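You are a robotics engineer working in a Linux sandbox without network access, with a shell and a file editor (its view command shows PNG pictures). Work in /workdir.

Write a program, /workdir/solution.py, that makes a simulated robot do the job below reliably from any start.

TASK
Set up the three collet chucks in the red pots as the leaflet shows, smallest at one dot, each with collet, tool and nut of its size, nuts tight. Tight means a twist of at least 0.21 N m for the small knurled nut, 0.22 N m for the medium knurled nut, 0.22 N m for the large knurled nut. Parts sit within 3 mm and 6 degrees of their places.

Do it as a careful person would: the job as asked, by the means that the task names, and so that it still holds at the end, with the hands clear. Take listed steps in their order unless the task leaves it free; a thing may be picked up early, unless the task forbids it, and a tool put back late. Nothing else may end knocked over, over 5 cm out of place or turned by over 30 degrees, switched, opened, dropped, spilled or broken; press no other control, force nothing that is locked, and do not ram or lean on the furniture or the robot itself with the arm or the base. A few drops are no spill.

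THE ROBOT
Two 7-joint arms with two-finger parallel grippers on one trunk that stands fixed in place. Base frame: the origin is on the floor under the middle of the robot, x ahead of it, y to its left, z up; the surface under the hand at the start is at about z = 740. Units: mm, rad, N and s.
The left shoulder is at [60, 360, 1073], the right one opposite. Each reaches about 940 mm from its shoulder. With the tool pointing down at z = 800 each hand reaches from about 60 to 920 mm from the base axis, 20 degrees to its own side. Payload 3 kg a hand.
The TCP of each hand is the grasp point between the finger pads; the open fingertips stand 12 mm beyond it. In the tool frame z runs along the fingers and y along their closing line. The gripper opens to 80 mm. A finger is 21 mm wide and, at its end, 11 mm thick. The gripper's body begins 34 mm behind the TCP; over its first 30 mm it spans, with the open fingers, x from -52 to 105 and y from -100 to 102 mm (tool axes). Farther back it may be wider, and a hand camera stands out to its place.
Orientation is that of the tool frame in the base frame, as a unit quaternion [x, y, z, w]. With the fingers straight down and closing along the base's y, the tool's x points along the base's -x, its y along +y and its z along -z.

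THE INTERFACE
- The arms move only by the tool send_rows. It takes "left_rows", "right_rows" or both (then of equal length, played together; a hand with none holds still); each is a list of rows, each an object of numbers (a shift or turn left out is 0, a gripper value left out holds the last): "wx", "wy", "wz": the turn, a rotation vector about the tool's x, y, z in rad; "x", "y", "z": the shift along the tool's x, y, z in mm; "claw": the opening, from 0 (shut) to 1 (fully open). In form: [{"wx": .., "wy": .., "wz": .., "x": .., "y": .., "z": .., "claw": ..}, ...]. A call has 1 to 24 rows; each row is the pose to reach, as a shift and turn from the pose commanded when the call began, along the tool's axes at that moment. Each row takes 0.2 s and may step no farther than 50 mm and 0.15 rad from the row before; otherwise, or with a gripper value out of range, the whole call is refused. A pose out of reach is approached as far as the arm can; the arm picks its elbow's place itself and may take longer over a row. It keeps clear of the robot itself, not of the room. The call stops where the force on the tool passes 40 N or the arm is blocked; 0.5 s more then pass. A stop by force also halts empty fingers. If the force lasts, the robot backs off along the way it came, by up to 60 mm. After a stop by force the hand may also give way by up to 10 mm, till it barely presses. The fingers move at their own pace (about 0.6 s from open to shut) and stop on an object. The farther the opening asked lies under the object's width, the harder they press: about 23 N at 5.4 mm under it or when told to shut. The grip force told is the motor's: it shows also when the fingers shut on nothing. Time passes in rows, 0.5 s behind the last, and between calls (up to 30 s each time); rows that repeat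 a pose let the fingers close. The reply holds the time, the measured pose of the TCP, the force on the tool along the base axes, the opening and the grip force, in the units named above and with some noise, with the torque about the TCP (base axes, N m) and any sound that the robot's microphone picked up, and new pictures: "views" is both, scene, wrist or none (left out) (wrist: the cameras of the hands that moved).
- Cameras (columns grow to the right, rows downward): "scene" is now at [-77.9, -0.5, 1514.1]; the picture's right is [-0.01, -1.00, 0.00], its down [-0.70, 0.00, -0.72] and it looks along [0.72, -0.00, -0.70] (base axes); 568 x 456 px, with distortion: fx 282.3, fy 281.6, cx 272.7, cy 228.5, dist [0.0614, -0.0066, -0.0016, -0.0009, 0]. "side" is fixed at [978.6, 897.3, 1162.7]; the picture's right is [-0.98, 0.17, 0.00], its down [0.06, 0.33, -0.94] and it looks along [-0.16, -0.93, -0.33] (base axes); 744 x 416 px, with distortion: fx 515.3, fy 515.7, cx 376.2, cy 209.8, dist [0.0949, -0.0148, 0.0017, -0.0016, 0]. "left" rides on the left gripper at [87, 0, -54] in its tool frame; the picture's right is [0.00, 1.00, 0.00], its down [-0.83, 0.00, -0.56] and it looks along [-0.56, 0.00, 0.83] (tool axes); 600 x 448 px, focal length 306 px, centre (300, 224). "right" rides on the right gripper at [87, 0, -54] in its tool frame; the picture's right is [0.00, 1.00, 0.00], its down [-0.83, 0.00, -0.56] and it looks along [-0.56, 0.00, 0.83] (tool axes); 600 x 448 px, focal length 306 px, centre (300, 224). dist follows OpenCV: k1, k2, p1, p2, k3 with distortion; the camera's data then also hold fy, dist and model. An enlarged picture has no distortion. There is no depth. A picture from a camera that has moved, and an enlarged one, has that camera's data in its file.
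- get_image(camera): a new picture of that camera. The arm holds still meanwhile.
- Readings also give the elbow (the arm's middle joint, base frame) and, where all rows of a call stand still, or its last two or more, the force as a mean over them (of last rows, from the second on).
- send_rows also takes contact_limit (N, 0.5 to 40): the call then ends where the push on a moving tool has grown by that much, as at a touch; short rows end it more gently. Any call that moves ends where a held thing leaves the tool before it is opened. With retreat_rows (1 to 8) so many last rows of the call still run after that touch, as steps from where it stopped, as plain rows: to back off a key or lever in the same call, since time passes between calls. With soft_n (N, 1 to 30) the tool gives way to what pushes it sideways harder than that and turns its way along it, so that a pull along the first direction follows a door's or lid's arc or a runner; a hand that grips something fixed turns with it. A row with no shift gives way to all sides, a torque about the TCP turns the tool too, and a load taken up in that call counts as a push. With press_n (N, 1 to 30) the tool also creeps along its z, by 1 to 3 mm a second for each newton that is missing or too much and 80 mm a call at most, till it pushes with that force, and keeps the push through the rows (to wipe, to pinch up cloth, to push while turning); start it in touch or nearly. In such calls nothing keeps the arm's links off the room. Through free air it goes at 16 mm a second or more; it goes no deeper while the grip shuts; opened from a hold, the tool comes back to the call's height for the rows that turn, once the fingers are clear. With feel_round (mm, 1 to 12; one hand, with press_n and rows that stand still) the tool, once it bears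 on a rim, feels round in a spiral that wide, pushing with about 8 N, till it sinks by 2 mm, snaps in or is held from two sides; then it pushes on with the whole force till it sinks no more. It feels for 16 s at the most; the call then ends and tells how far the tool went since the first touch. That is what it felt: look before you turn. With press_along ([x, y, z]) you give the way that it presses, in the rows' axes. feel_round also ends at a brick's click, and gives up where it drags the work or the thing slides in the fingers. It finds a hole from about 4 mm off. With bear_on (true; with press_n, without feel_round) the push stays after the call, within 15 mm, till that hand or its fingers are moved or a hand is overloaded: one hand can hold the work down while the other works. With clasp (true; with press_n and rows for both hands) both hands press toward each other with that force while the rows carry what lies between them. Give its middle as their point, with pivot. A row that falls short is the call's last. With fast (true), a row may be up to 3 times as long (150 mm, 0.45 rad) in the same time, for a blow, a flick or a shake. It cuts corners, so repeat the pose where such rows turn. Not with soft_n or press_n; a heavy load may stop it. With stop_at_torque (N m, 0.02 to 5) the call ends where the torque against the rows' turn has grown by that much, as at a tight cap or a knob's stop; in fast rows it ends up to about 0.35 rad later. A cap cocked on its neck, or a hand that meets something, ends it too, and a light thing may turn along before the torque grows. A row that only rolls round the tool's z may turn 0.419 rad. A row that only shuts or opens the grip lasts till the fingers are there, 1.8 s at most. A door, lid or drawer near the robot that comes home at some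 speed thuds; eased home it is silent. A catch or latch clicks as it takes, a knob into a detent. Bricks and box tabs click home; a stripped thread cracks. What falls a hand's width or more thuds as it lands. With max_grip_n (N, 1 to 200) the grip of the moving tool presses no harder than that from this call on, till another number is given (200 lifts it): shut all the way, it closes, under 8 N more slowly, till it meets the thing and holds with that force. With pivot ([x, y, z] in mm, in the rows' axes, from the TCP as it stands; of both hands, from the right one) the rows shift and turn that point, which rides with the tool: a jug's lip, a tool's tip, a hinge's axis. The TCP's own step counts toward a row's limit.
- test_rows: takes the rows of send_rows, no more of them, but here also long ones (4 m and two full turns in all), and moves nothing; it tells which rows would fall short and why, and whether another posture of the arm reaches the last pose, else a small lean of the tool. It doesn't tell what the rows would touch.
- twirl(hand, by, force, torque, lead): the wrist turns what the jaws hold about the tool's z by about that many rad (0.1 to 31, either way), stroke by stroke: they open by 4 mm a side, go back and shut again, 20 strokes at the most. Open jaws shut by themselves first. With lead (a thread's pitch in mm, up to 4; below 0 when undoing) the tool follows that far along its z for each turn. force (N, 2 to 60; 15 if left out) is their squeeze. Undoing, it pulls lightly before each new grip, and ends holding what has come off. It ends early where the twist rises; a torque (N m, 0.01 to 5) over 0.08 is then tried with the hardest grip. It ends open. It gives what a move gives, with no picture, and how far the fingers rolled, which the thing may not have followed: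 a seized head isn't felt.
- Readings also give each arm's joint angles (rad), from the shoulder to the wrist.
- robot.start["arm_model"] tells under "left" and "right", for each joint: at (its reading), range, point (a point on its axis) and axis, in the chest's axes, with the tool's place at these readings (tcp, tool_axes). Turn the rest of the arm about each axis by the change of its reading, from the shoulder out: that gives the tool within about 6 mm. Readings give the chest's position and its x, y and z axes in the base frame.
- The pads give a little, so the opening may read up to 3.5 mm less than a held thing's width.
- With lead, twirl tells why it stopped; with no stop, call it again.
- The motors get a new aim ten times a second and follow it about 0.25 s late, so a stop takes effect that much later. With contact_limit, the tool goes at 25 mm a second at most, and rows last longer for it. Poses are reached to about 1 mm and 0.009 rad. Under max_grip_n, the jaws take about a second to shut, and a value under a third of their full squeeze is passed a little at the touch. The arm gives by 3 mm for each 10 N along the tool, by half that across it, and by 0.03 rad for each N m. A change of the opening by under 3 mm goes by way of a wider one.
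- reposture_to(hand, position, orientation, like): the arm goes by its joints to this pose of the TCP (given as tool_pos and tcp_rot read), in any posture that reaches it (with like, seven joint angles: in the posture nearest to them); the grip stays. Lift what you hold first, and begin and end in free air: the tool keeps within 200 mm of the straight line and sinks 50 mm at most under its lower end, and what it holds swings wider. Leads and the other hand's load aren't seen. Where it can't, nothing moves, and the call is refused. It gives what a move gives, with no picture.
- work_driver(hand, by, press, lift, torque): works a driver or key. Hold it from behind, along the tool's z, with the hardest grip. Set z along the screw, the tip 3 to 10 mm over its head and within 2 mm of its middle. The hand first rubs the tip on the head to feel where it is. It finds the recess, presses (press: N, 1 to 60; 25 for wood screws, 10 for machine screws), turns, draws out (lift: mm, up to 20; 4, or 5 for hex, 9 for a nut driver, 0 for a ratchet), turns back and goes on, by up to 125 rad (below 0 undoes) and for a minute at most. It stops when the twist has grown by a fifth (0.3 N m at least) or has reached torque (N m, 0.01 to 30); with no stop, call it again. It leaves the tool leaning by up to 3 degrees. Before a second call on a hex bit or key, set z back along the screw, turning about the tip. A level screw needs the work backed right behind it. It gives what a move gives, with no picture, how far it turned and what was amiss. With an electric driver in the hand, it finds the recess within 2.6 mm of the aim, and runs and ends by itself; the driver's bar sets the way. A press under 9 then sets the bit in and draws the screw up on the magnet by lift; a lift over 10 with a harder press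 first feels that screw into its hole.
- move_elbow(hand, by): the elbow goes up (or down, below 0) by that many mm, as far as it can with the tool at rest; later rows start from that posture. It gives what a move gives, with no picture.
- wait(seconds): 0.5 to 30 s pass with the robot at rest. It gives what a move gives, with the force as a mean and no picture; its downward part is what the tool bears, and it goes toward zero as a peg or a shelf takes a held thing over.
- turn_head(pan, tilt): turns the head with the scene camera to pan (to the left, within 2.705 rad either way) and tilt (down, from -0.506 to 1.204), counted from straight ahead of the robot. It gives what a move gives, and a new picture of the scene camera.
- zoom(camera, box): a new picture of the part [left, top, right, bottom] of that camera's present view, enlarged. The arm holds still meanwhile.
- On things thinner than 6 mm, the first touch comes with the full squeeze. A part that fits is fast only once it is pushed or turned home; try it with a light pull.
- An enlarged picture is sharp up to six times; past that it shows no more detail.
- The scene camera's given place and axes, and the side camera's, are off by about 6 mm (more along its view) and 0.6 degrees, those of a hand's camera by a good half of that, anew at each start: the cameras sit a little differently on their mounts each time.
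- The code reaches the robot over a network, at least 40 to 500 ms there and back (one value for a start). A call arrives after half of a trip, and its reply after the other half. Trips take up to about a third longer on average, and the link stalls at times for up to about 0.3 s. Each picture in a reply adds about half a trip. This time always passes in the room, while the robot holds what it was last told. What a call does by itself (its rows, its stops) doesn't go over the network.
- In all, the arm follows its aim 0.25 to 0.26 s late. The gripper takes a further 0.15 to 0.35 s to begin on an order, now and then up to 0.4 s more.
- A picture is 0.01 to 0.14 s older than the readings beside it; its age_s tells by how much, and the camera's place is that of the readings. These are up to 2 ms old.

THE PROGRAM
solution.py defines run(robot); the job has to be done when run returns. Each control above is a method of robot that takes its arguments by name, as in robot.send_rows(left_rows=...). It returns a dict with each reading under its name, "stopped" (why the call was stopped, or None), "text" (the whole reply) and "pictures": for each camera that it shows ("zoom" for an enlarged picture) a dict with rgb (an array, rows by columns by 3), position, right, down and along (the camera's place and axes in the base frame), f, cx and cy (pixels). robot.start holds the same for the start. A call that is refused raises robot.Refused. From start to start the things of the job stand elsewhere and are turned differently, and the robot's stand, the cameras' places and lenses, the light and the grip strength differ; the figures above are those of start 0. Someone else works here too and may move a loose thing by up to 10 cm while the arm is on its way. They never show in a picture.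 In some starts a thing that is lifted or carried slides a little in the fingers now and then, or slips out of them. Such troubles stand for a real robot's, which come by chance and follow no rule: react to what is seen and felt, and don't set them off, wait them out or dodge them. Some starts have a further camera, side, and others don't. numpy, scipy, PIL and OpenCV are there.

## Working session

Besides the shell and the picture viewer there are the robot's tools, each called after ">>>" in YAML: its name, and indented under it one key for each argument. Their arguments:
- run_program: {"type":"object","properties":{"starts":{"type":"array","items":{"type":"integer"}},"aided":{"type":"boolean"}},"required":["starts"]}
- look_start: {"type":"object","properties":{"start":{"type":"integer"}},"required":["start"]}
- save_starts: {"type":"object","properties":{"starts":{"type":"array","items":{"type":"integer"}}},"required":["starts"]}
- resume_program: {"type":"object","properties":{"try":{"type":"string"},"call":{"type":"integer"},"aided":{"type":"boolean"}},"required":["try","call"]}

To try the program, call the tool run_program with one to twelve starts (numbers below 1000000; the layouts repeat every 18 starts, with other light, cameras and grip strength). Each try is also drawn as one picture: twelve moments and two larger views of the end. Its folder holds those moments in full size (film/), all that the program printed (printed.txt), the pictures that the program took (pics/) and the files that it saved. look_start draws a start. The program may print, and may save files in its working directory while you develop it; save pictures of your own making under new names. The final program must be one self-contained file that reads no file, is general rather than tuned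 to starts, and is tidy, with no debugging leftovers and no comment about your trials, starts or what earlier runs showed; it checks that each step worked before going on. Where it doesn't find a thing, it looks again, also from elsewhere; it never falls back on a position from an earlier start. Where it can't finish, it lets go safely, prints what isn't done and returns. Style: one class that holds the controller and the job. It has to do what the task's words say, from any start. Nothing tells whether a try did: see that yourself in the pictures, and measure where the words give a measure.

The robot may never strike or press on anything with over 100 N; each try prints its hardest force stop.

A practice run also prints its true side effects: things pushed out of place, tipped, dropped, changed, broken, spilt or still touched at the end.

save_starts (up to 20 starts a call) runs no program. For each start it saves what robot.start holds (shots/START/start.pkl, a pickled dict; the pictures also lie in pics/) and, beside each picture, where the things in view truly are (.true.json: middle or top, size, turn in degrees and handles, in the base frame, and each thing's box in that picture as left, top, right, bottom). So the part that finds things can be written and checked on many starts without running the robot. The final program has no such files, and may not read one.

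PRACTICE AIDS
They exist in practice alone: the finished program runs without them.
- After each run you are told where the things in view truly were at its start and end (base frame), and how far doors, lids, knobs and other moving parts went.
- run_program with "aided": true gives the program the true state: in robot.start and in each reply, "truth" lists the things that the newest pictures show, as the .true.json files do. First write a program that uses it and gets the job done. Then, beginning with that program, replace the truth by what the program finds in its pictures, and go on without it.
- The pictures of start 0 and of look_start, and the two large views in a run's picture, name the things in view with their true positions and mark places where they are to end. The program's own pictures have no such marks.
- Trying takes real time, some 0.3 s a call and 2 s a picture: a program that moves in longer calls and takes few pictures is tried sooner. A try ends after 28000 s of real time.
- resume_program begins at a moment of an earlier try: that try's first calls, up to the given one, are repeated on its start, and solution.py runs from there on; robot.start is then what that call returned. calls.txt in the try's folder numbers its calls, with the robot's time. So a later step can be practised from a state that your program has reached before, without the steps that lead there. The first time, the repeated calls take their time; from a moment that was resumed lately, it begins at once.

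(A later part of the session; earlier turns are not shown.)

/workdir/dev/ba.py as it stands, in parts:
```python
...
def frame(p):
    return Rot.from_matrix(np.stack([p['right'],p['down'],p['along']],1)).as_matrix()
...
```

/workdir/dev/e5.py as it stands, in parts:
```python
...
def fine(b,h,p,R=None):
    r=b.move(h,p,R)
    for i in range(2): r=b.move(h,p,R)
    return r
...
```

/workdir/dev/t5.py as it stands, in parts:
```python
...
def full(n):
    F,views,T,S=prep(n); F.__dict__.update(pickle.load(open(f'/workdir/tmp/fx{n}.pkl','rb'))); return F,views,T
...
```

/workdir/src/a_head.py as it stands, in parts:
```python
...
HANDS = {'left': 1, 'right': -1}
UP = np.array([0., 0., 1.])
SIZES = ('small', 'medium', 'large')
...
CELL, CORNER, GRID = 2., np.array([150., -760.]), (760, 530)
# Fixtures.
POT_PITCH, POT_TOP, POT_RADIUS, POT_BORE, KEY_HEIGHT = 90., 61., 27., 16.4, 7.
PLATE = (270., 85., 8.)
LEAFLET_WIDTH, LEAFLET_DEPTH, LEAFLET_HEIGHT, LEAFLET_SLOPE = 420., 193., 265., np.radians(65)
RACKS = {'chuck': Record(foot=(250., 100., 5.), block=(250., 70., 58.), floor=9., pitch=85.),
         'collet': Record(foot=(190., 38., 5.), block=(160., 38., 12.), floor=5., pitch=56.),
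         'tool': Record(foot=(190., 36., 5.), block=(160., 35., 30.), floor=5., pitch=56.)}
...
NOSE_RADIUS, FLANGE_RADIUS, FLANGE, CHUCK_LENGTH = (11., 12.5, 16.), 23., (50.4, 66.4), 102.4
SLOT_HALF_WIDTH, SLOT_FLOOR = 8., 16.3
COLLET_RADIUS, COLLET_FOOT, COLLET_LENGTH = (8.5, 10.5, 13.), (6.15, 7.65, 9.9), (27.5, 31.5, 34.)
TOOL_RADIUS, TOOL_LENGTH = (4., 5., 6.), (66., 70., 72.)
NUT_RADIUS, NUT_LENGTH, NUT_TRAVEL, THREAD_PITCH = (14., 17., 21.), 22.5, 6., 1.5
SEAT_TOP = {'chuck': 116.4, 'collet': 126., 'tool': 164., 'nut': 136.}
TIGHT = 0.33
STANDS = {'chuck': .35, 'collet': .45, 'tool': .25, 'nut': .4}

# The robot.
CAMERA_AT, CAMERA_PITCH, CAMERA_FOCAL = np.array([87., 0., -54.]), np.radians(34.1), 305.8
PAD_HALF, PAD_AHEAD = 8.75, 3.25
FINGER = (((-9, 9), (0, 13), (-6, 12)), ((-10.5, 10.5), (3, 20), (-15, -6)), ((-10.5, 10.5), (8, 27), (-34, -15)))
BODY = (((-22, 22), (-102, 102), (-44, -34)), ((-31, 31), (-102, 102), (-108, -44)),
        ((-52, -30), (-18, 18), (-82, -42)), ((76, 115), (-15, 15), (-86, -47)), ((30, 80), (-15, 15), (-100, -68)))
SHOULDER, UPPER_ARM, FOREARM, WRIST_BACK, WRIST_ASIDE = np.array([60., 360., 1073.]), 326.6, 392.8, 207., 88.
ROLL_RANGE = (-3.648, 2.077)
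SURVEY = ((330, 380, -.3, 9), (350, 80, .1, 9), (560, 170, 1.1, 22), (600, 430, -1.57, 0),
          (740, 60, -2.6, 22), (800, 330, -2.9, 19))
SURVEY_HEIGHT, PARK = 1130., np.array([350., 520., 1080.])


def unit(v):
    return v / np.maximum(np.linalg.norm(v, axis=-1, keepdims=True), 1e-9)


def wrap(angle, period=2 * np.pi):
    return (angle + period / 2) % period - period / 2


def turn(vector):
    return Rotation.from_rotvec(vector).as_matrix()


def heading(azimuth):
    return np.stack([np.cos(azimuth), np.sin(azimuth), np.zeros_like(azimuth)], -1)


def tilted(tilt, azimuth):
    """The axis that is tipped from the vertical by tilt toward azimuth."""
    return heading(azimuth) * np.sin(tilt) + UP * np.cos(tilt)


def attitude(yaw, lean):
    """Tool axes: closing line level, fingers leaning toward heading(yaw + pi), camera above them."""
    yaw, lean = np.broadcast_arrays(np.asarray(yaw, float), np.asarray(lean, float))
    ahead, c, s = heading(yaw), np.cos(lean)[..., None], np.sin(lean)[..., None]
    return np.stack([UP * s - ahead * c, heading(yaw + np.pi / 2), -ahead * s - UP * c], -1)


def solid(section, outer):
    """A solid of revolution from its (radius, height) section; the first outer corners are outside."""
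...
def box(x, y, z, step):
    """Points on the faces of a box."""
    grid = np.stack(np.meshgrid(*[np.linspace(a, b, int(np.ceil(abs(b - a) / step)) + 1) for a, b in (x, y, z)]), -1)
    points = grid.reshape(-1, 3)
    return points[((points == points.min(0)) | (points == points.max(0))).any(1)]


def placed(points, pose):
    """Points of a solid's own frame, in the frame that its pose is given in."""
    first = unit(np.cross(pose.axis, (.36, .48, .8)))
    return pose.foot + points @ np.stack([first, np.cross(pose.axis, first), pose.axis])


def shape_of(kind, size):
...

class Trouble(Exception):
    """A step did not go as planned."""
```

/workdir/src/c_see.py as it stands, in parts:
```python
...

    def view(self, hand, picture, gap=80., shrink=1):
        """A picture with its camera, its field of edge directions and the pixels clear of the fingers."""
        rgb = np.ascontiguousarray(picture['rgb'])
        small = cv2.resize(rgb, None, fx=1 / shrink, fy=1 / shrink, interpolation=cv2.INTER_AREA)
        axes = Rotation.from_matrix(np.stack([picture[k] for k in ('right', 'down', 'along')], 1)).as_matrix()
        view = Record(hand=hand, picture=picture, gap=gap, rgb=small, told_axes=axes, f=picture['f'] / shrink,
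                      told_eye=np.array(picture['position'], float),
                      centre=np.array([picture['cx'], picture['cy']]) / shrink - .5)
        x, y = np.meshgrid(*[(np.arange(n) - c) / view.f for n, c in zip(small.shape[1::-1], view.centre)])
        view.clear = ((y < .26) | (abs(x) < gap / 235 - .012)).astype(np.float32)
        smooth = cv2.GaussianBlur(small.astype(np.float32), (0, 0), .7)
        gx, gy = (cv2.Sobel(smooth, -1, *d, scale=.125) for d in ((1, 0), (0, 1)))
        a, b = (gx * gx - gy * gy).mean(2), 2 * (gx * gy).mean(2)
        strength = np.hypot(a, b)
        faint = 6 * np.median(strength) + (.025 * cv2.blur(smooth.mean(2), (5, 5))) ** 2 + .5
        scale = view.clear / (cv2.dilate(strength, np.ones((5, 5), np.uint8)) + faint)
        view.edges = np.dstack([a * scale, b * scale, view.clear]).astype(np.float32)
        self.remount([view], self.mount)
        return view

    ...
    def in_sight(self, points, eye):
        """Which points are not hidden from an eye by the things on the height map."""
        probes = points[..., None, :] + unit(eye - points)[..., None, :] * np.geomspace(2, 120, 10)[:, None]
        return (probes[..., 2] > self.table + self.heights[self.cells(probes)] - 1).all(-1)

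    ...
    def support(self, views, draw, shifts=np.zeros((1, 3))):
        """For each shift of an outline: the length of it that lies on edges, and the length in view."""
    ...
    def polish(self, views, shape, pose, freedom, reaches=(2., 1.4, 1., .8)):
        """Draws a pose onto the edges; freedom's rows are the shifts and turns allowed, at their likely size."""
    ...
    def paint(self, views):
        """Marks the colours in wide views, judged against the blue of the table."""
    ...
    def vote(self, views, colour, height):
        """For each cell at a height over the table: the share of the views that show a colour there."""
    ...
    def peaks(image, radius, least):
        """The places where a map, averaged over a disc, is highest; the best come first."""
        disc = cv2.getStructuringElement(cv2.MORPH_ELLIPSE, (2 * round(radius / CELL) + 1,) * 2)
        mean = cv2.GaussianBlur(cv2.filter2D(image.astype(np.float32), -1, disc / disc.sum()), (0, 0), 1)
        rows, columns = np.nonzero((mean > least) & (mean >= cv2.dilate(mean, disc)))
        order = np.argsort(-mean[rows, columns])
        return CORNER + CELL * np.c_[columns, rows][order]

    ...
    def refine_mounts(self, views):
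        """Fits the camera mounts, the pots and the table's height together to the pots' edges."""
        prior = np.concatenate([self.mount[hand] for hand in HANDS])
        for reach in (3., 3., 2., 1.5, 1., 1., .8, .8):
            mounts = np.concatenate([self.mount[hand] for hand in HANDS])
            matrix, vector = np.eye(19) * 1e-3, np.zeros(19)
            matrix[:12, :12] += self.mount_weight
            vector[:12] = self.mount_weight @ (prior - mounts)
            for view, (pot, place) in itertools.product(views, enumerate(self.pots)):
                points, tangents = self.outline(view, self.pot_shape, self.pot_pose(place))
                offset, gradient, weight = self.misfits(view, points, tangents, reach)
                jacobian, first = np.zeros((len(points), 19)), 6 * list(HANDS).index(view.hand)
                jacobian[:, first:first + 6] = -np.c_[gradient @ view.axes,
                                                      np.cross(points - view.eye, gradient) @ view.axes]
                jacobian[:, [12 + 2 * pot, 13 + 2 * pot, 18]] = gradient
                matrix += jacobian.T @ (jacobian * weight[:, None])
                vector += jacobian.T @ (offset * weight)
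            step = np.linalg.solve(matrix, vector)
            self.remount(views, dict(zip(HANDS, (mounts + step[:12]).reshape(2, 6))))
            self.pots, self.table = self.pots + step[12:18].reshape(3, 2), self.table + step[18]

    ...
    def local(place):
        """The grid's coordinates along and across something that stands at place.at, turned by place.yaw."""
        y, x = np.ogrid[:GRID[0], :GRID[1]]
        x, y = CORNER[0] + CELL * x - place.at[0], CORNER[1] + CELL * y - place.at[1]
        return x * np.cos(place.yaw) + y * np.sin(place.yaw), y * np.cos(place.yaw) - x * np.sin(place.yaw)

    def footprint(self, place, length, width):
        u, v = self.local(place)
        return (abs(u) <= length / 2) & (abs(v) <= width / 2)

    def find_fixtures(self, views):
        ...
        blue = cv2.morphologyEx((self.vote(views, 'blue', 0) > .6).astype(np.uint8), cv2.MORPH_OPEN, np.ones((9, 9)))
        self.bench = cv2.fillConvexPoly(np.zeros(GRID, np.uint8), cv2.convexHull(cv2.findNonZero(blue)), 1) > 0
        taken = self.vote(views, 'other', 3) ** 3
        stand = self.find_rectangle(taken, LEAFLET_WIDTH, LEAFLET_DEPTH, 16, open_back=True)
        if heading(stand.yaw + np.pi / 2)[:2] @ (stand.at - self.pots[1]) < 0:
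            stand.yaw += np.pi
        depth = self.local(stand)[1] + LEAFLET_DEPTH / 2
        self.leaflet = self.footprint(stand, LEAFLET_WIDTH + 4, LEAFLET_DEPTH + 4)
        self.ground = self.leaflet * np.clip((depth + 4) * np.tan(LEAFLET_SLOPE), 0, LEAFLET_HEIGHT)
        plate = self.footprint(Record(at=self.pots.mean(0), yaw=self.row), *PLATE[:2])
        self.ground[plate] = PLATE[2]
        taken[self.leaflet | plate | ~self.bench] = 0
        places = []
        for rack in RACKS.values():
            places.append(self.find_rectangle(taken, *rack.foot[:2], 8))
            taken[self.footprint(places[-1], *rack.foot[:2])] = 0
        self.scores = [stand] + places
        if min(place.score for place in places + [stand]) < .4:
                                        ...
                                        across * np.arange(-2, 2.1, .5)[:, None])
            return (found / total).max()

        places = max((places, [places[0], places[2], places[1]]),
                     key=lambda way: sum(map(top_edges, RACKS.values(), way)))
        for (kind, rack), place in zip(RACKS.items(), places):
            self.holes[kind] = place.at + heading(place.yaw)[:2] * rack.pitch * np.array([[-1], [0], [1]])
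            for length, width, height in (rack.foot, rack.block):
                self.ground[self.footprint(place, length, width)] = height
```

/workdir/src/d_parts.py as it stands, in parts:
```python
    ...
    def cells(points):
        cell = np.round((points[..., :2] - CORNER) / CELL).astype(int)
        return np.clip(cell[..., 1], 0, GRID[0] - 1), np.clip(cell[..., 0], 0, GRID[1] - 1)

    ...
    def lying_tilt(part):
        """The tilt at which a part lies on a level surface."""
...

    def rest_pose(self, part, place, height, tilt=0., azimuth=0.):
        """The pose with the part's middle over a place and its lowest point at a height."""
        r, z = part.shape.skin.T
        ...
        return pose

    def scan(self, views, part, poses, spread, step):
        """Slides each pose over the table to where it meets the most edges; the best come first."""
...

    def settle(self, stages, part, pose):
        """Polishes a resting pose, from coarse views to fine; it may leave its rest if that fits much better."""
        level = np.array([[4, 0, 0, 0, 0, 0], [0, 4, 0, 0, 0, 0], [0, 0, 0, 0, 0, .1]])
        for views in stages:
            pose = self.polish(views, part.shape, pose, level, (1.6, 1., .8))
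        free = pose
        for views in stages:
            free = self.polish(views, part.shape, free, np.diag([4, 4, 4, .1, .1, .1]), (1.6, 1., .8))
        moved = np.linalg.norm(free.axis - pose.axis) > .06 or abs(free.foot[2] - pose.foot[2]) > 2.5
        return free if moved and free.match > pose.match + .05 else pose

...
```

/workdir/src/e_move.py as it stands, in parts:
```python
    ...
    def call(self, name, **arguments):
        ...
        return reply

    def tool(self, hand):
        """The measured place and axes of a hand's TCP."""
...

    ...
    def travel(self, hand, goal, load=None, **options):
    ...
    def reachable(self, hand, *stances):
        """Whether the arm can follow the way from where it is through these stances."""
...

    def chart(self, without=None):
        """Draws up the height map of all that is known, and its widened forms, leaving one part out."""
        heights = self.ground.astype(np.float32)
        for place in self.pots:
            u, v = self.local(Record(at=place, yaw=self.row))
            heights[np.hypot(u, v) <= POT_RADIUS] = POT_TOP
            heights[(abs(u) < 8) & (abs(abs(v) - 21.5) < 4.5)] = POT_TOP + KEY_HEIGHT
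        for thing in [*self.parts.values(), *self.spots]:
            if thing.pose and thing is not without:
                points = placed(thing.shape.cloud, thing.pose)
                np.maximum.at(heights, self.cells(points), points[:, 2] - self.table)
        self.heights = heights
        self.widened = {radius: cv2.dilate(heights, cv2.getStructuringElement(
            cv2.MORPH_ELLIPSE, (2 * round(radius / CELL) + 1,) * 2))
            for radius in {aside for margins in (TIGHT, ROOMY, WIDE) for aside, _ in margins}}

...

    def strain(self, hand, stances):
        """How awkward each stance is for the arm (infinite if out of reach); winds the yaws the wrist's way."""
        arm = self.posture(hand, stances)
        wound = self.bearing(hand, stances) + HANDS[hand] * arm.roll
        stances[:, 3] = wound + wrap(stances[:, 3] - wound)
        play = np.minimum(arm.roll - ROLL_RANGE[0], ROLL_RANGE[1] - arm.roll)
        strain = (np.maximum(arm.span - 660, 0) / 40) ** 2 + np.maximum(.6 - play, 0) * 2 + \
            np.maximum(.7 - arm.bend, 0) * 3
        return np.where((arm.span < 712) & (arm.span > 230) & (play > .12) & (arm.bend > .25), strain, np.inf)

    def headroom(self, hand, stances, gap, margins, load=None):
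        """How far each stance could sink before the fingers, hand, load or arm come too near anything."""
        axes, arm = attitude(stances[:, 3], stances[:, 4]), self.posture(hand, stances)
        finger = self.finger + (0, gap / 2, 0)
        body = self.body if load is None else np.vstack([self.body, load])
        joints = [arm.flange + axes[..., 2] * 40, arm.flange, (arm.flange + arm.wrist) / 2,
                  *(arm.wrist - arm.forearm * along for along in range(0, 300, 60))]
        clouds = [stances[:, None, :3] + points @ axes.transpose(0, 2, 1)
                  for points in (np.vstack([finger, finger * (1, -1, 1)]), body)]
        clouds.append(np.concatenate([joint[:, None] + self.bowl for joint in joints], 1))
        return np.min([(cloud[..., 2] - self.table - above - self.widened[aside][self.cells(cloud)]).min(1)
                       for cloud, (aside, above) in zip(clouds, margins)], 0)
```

```bash
cd /workdir && python3 - <<'E'
s=open('src/a_head.py').read()
s=s.replace("""TIGHT = 0.33
STANDS = {'chuck': .35, 'collet': .45, 'tool': .25, 'nut': .4}
""","""TWIST = .33

# The share of an outline that must lie on edges for a part to count as seen, and as plainly standing.
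SEEN = {'chuck': .2, 'collet': .2, 'tool': .2, 'nut': .2}
PLAIN = {'chuck': .36, 'collet': .4, 'tool': .36, 'nut': .4}
""")
s=s.replace("ROLL_RANGE = (-3.648, 2.077)\n","""ROLL_RANGE = (-3.648, 2.077)
# Room to keep beside and under the fingers, the hand's body and the arm.
CLOSE, ROOMY, WIDE = ((2, .8), (6, 2), (12, 8)), ((6, .8), (14, 6), (24, 20)), ((14, 15), (24, 15), (30, 20))
YAWS = np.radians(np.arange(0, 360, 15))
""")
open('src/a_head.py','w').write(s)

s=open('src/e_move.py').read()
a=s.index("    def chart("); b=s.index("    def strain(")
s=s[:a]+'''    def chart(self, part=None, held=True):
        """Draws up the height map without a part; one that is not held still counts for all but the fingers."""
        def add(heights, things):
            for thing in things:
                if thing and thing.pose:
                    points = placed(thing.shape.cloud, thing.pose)
                    np.maximum.at(heights, self.cells(points), (points[:, 2] - self.table).astype(np.float32))
            return heights

        self.heights = add(self.ground.copy(), [t for t in (*self.parts.values(), *self.spots) if t is not part])
        whole = self.heights if held else add(self.heights.copy(), [part])
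        self.layers, self.widened = (self.heights, whole, whole), {}

    def height_near(self, layer, radius, points):
        if (layer, radius) not in self.widened:
            disc = cv2.getStructuringElement(cv2.MORPH_ELLIPSE, (2 * round(radius / CELL) + 1,) * 2)
            self.widened[layer, radius] = cv2.dilate(self.layers[layer], disc)
        return self.table + self.widened[layer, radius][self.cells(points)]

    @staticmethod
    def posture(hand, stances):
        """The wrist centre, forearm direction, wrist bend and wrist roll of an arm that has its elbow up."""
        axes, shoulder = attitude(stances[:, 3], stances[:, 4]), SHOULDER * (1, HANDS[hand], 1)
        z = axes[..., 2]
        flange = stances[:, :3] - WRIST_BACK * z
        wrist = flange - WRIST_ASIDE * unit((flange - shoulder) * (1, 1, 0))
        for _ in range(3):
            ray = wrist - shoulder
            span, level = np.linalg.norm(ray, axis=1), unit(ray * (1, 1, 0))
            corner = np.arccos(np.clip((span ** 2 + FOREARM ** 2 - UPPER_ARM ** 2) / (2 * span * FOREARM), -1, 1))
            pitch = (np.arcsin(unit(ray)[:, 2]) - corner - FOREARM_KINK)[:, None]
            forearm = level * np.cos(pitch) + UP * np.sin(pitch)
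            bend = np.arccos((forearm * z).sum(1))
            aside = unit(forearm - z * np.cos(bend)[:, None])
            wrist = flange - WRIST_ASIDE * aside
        roll = HANDS[hand] * np.arctan2(-(aside * axes[..., 1]).sum(1), -(aside * axes[..., 0]).sum(1))
        middle = np.mean(ROLL_RANGE)
        return Record(wrist=wrist, flange=flange, forearm=forearm, bend=bend, roll=middle + wrap(roll - middle),
                      span=np.linalg.norm(wrist - shoulder, axis=1),
                      flipped=((UP * np.cos(pitch) - level * np.sin(pitch)) * z).sum(1) > 0)

'''+s[b:]
s=s.replace("""            np.maximum(.7 - arm.bend, 0) * 3
""","""            np.maximum(.7 - arm.bend, 0) * 3 + 3 * arm.flipped
""")
s=s.replace("""        return np.min([(cloud[..., 2] - self.table - above - self.widened[aside][self.cells(cloud)]).min(1)
                       for cloud, (aside, above) in zip(clouds, margins)], 0)
""","""        return np.min([(cloud[..., 2] - above - self.height_near(layer, aside, cloud)).min(1)
                       for layer, (cloud, (aside, above)) in enumerate(zip(clouds, margins))], 0)
""")
s=s.replace("""        joints = [arm.flange + axes[..., 2] * 40, arm.flange, (arm.flange + arm.wrist) / 2,
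""","""        joints = [arm.flange + axes[..., 2] * 40, arm.flange - axes[..., 2] * 30, (arm.flange + arm.wrist) / 2,
""")
open('src/e_move.py','w').write(s)
s=open('src/a_head.py').read()
s=s.replace("SHOULDER, UPPER_ARM, FOREARM, WRIST_BACK, WRIST_ASIDE = np.array([60., 360., 1073.]), 326.6, 392.8, 207., 88.\n","SHOULDER, UPPER_ARM, FOREARM, FOREARM_KINK = np.array([60., 360., 1073.]), 326.6, 392.8, .21\nWRIST_BACK, WRIST_ASIDE, ARM_RADIUS = 207., 88., 56.\n")
s=s.replace('''class Trouble(Exception):''','''def grips_of(kind, size):
    """Where a part can be held: height of the pads' middle, width, and least and most slant of the hand in degrees."""
    if kind == 'chuck':
        return (85., 2 * NOSE_RADIUS[size], 0, 90), (np.mean(FLANGE), 2 * FLANGE_RADIUS, 50, 130)
    if kind == 'collet':
        length, width = COLLET_LENGTH[size], 2 * COLLET_RADIUS[size]
        return (length - 1.5, width, 0, 100), (length - 7, width, 0, 180)
    if kind == 'tool':
        length, width = TOOL_LENGTH[size], 2 * TOOL_RADIUS[size]
        return (length - 18, width, 0, 120), (length / 2, width, 50, 130)
    return (NUT_LENGTH - .8, 2 * NUT_RADIUS[size], 0, 50), (NUT_LENGTH / 2, 2 * NUT_RADIUS[size], 0, 180)


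class Trouble(Exception):''')
open('src/a_head.py','w').write(s)

s=open('src/c_see.py').read()
s=s.replace("""        self.ground = self.leaflet * np.clip((depth + 4) * np.tan(LEAFLET_SLOPE), 0, LEAFLET_HEIGHT)
""","""        self.ground = np.float32(self.leaflet * np.clip((depth + 4) * np.tan(LEAFLET_SLOPE), 1, LEAFLET_HEIGHT))
""")
s=s.replace("""                self.ground[self.footprint(place, length, width)] = height
""","""                self.ground[self.footprint(place, length, width)] = height
        for place in self.pots:
            u, v = self.local(Record(at=place, yaw=self.row))
            self.ground[np.hypot(u, v) <= POT_RADIUS] = POT_TOP
            self.ground[(abs(u) < 8) & (abs(abs(v) - KEY_OFFSET) < 4.5)] = POT_TOP + KEY_HEIGHT
""")
s=s.replace("""        prior = np.concatenate([self.mount[hand] for hand in HANDS])
""","""        prior = np.concatenate([self.mount[hand] for hand in HANDS])
        self.heights = np.where(self.heights > POT_TOP + 1, self.heights, 0)
""")
s=s.replace("def view(self, hand, picture, gap=80., shrink=1):","def view(self, hand, picture, gap=80., shrink=1.):")
open('src/c_see.py','w').write(s)
s=open('src/a_head.py').read()
s=s.replace("POT_PITCH, POT_TOP, POT_RADIUS, POT_BORE, KEY_HEIGHT = 90., 61., 27., 16.4, 7.","POT_PITCH, POT_TOP, POT_RADIUS, POT_BORE, KEY_OFFSET, KEY_HEIGHT = 90., 61., 27., 16.4, 21.5, 7.")
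open('src/a_head.py','w').write(s)
E
cat > src/b_init.py <<'E'
class Fitter:
    """The controller and the job."""

    def __init__(self, robot):
        self.robot = robot
        self.state = dict(robot.start)
        self.mount, self.mount_weight = {hand: np.zeros(6) for hand in HANDS}, None
        self.table, self.pots, self.row, self.holes = 740., None, 0., {}
        self.bench = self.leaflet = self.first_survey = None
        self.ground = np.zeros(GRID, np.float32)
        self.heights = self.layers = self.widened = None
        self.parts = {(kind, size): Record(kind=kind, size=size, name=f'{SIZES[size]} {kind}', pose=None, done=False,
                                           shape=shape_of(kind, size), grips=grips_of(kind, size), shots=[], tries=0)
                      for kind in KINDS for size in range(3)}
        self.spots, self.carrying = [], None
        self.pot_shape = solid([(0, 0), (POT_RADIUS, 0), (POT_RADIUS, POT_TOP - PLATE[2]),
                                (POT_BORE, POT_TOP - PLATE[2]), (9, 3), (0, 3)], 3)
        self.finger = np.vstack([box(*extent, 4.) for extent in FINGER])
        collar = [np.c_[radius * heading(YAWS)[:, :2], np.full(len(YAWS), -back)]
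                  for radius in (45, 68, 90) for back in (108, 140)]
        self.body = np.vstack([box(*extent, 10.) for extent in BODY] + collar)
        self.bowl = ARM_RADIUS * np.vstack([-UP, *(tilted(tilt, YAWS[::step]) for tilt, step in ((2.5, 4), (2, 2), (1.57, 2)))])
        self.chart()

E
python3 - <<'E'
s=open('/workdir/src/d_parts.py').read()
a=s.index("    def settle(")
s=s[:a]+'''    def settle(self, stages, part, pose, rests=True):
        """Polishes a pose from coarse views to fine; one that rests leaves its rest only if that fits much better."""
        level, free = np.diag([4, 4, 4, .1, .1, .1])[[0, 1, 5]], pose
        for views in stages:
            pose = self.polish(views, part.shape, pose, level, (1.6, 1.))
            free = self.polish(views, part.shape, free, np.diag([4, 4, 4, .1, .1, .1]), (1.6, 1.))
        moved = np.linalg.norm(free.axis - pose.axis) > .04 or abs(free.foot[2] - pose.foot[2]) > 1.5
        return free if free.match > pose.match + (.04 if rests else 0) and (moved or not rests) else pose

    def identify(self, stages, parts, place):
        """For each of some parts of one kind, its best pose near a place."""
        kind, found = parts[0].kind, []
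        height, tilts = float(self.heights[self.cells(place)]), (0, np.pi)[:1 + (kind in ('collet', 'nut'))]
        if kind in RACKS and np.linalg.norm(self.holes[kind] - place, axis=1).min() < 10:
            height = RACKS[kind].floor
        for part in parts:
            in_pot = np.linalg.norm(self.pots - place, axis=1).min() < 12
            heights = SEAT_TOP[kind] - part.shape.length + np.array([-6, -3, 0, 3, 7, 12, 18]) if in_pot else [height]
            poses = [self.rest_pose(part, place, h, tilt) for h in heights for tilt in tilts[:1 if in_pot else 2]]
            found.append([self.settle(stages[1:], part, pose, not in_pot)
                          for pose in self.scan(stages[1], part, poses, 2 if in_pot else 10, .8)[:2]])
        if max(pose.match for poses in found for pose in poses) < PLAIN[kind]:
            part = parts[len(parts) // 2]
            poses = [self.rest_pose(part, place, height, self.lying_tilt(part) - raised, azimuth)
                     for raised in (0, .25, .5, .75)[:4 if kind == 'chuck' else 2]
                     for azimuth in np.radians(np.arange(0, 360, 8))]
            for rough in self.scan(stages[0], part, poses, 18, 1.8)[:4]:
                tilt, azimuth = np.arccos(rough.axis[2]), np.arctan2(rough.axis[1], rough.axis[0])
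                for other, poses in zip(parts, found):
                    pose = self.rest_pose(other, self.middle(part, rough), height,
                                          tilt + self.lying_tilt(other) - self.lying_tilt(part), azimuth)
                    poses.append(self.settle(stages, other, self.scan(stages[0], other, [pose], 4, 1)[0]))
        return [max(poses, key=lambda pose: pose.merit) for poses in found]

    def find_slots(self, views, pose):
        """The azimuth of the slots in the flange of a standing chuck."""
        mouth, steps = np.sqrt(FLANGE_RADIUS ** 2 - SLOT_HALF_WIDTH ** 2), (np.arange(6)[:, None] + .5) / 6
        low, high = FLANGE
        lines = [((SLOT_FLOOR, -SLOT_HALF_WIDTH, high), (SLOT_FLOOR, SLOT_HALF_WIDTH, high))]
        for side in (-SLOT_HALF_WIDTH, SLOT_HALF_WIDTH):
            lines += [((SLOT_FLOOR, side, high), (mouth, side, high)), ((mouth, side, low), (mouth, side, high))]
        notch = np.vstack([a + (np.subtract(b, a)) * steps for a, b in lines])
        along = np.vstack([np.subtract(b, a) / 6 + 0 * steps for a, b in lines])
        arc = np.linspace(-.28, .28, 6)
        gone = FLANGE_RADIUS * heading(arc) + UP * high, 2.7 * heading(arc + np.pi / 2)
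        upright = turn(np.cross(UP, pose.axis))

        def found(azimuth, points, tangents):
            frames = [upright @ turn(UP * (azimuth + half)) for half in (0, np.pi)]
            points, tangents = (np.vstack([p @ frame.T for frame in frames]) for p in (points, tangents))
            return self.support(views, lambda view: (pose.foot + points, tangents))[0][0]

        azimuths = np.radians(np.arange(0, 180, 1.))
        score = np.array([found(azimuth, notch, along) - found(azimuth, *gone) for azimuth in azimuths])
        near = azimuths[score.argmax()] + np.radians(np.arange(-2.5, 2.6, .25))
        weight = np.array([max(found(azimuth, notch, along), 0) for azimuth in near]) ** 6
        return near @ weight / weight.sum()

    def survey(self):
        """Wide pictures of the table from both hands."""
        views = []
        for hand, side in HANDS.items():
            for x, y, yaw, lean in SURVEY:
                pose = yaw * side, np.radians(lean)
                self.travel(hand, np.r_[(x, y * side, SURVEY_HEIGHT) - attitude(*pose) @ CAMERA_AT, pose], gap=80)
                views.append(self.view(hand, self.call('get_image', camera=hand)['pictures'][hand]))
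        self.paint(views)
        return views

    def find_spots(self, views):
        """Notes where the colours say that parts may be, the likeliest of each kind first."""
        free = self.bench & ~self.leaflet
        table = free & (self.ground == 0)
        seeds = [('chuck', self.peaks(self.vote(views, 'dark', 62) * free, 20, .45)),
                 ('collet', self.peaks(self.vote(views, 'gold', 16) * free, 7, .35)),
                 ('tool', self.holes['tool']),
                 ('nut', self.peaks(self.vote(views, 'dark', 14) * table, 13, .5)),
                 ('chuck', self.peaks(self.vote(views, 'dark', 26) * table, 18, .3))]
        self.spots = []
        self.chart()
        spots = []
        for kind, places in seeds:
            for place in places:
                if self.explained(place):
                    continue
                floor = RACKS[kind].floor if kind in RACKS and self.ground[self.cells(place)] > PLATE[2] else 0
                fits = [(self.scan(views, part, [self.rest_pose(part, place, floor)], 4.5, 1.5)[0], part.shape)
                        for part in self.parts.values() if part.kind == kind]
                pose, shape = max(fits, key=lambda fit: fit[0].merit)
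                spots.append(Record(kind=kind, place=place, pose=pose, shape=shape))
        self.spots = sorted(spots, key=lambda spot: -spot.pose.merit)
        self.chart()

    def explained(self, place):
        """Whether a known part stands or lies at a place."""
        for part in self.parts.values():
            if part.pose:
                offset = place - part.pose.foot[:2]
                along = np.clip(offset @ part.pose.axis[:2] / max(1 - part.pose.axis[2] ** 2, 1e-6), 0, part.shape.length)
                if np.linalg.norm(offset - along * part.pose.axis[:2]) < part.shape.radius + 3:
                    return True
        return False

    def vantage(self, spot, slant, hands=HANDS, unlike=(), distances=(190., 270.)):
        """A hand and a stance from which its camera sees a spot at a slant, best from a new direction."""
        yaw, lean, distance = (a.ravel() for a in np.meshgrid(YAWS, (0, .3, -.25), distances))
        eyes = spot + distance[:, None] * tilted(slant, yaw + np.pi)
        ring = spot + 12 * heading(YAWS[::3])
        cost = abs(lean) * 2 + (distance - distances[0]) / 60 + sum(1 + np.cos(yaw - other) for other in unlike)
        cost += 6 * (1 - np.array([self.in_sight(ring, eye).mean() for eye in eyes]))
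        cost[abs(slant + lean - CAMERA_PITCH + .16) > .32] = np.inf
        choices = []
        for hand in hands:
            stances = np.c_[eyes - attitude(yaw, lean) @ CAMERA_AT, yaw, lean]
            total = cost + self.strain(hand, stances)
            away = abs(stances - self.stance(hand))
            total += away[:, 3] * .5 + np.linalg.norm(away[:, :3], axis=1) / 400
            total[self.headroom(hand, stances, 80., WIDE) < 0] = np.inf
            choices += [(total[i], hand, stances[i]) for i in np.flatnonzero(np.isfinite(total))]
        for _, hand, stance in sorted(choices, key=lambda choice: choice[0])[:8]:
            if self.reachable(hand, *self.over(hand, stance)):
                return hand, stance
        raise Trouble('no place to look from')

    def shoot(self, hand, spot, extent):
        """An enlarged picture round a spot, as views from coarse to fine."""
        place, axes = self.tool(hand)
        x, y, z = (spot - place) @ axes - CAMERA_AT
        depth = z * np.cos(CAMERA_PITCH) - x * np.sin(CAMERA_PITCH)
        pixel = np.array([y, -x * np.cos(CAMERA_PITCH) - z * np.sin(CAMERA_PITCH)]) * CAMERA_FOCAL / depth + PICTURE / 2
        half = PICTURE / 2 * np.clip(extent * CAMERA_FOCAL / depth / (PICTURE[1] / 2), 1 / 6, 1)
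        pixel = np.clip(pixel, half, PICTURE - half)
        picture = self.call('zoom', camera=hand, box=[round(v) for v in (*pixel - half, *pixel + half)])['pictures']['zoom']
        return [self.view(hand, picture, self.state[f'{hand}_finger_gap'], max(picture['f'] / depth / density, 1))
                for density in (.8, 1.6, 3.4)]

    def inspect(self, spot, parts, without=None):
        """Looks closely at a spot from two sides, and gives the shots and the best pose there for each part."""
        shots, yaws = [], []
        for slant in (.7, .25):
            self.chart(without)
            heights = self.heights
            self.chart(without, held=False)
            self.layers, self.heights = (self.layers[1],) * 3, heights
            hand, stance = self.vantage(spot, slant, unlike=yaws)
            self.travel(hand, stance, gap=80)
            shots.append(self.shoot(hand, spot, parts[-1].shape.length * .55 + 22))
            yaws.append(stance[3])
        return shots, self.identify(list(zip(*shots)), parts, spot[:2])

'''
open('/workdir/src/d_parts.py','w').write(s)
s=open('/workdir/src/a_head.py').read()
s=s.replace("PAD_HALF, PAD_AHEAD","PICTURE = np.array([600, 448])\nPAD_HALF, PAD_AHEAD")
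open('/workdir/src/a_head.py','w').write(s)
E
```

```text
(no output)
```

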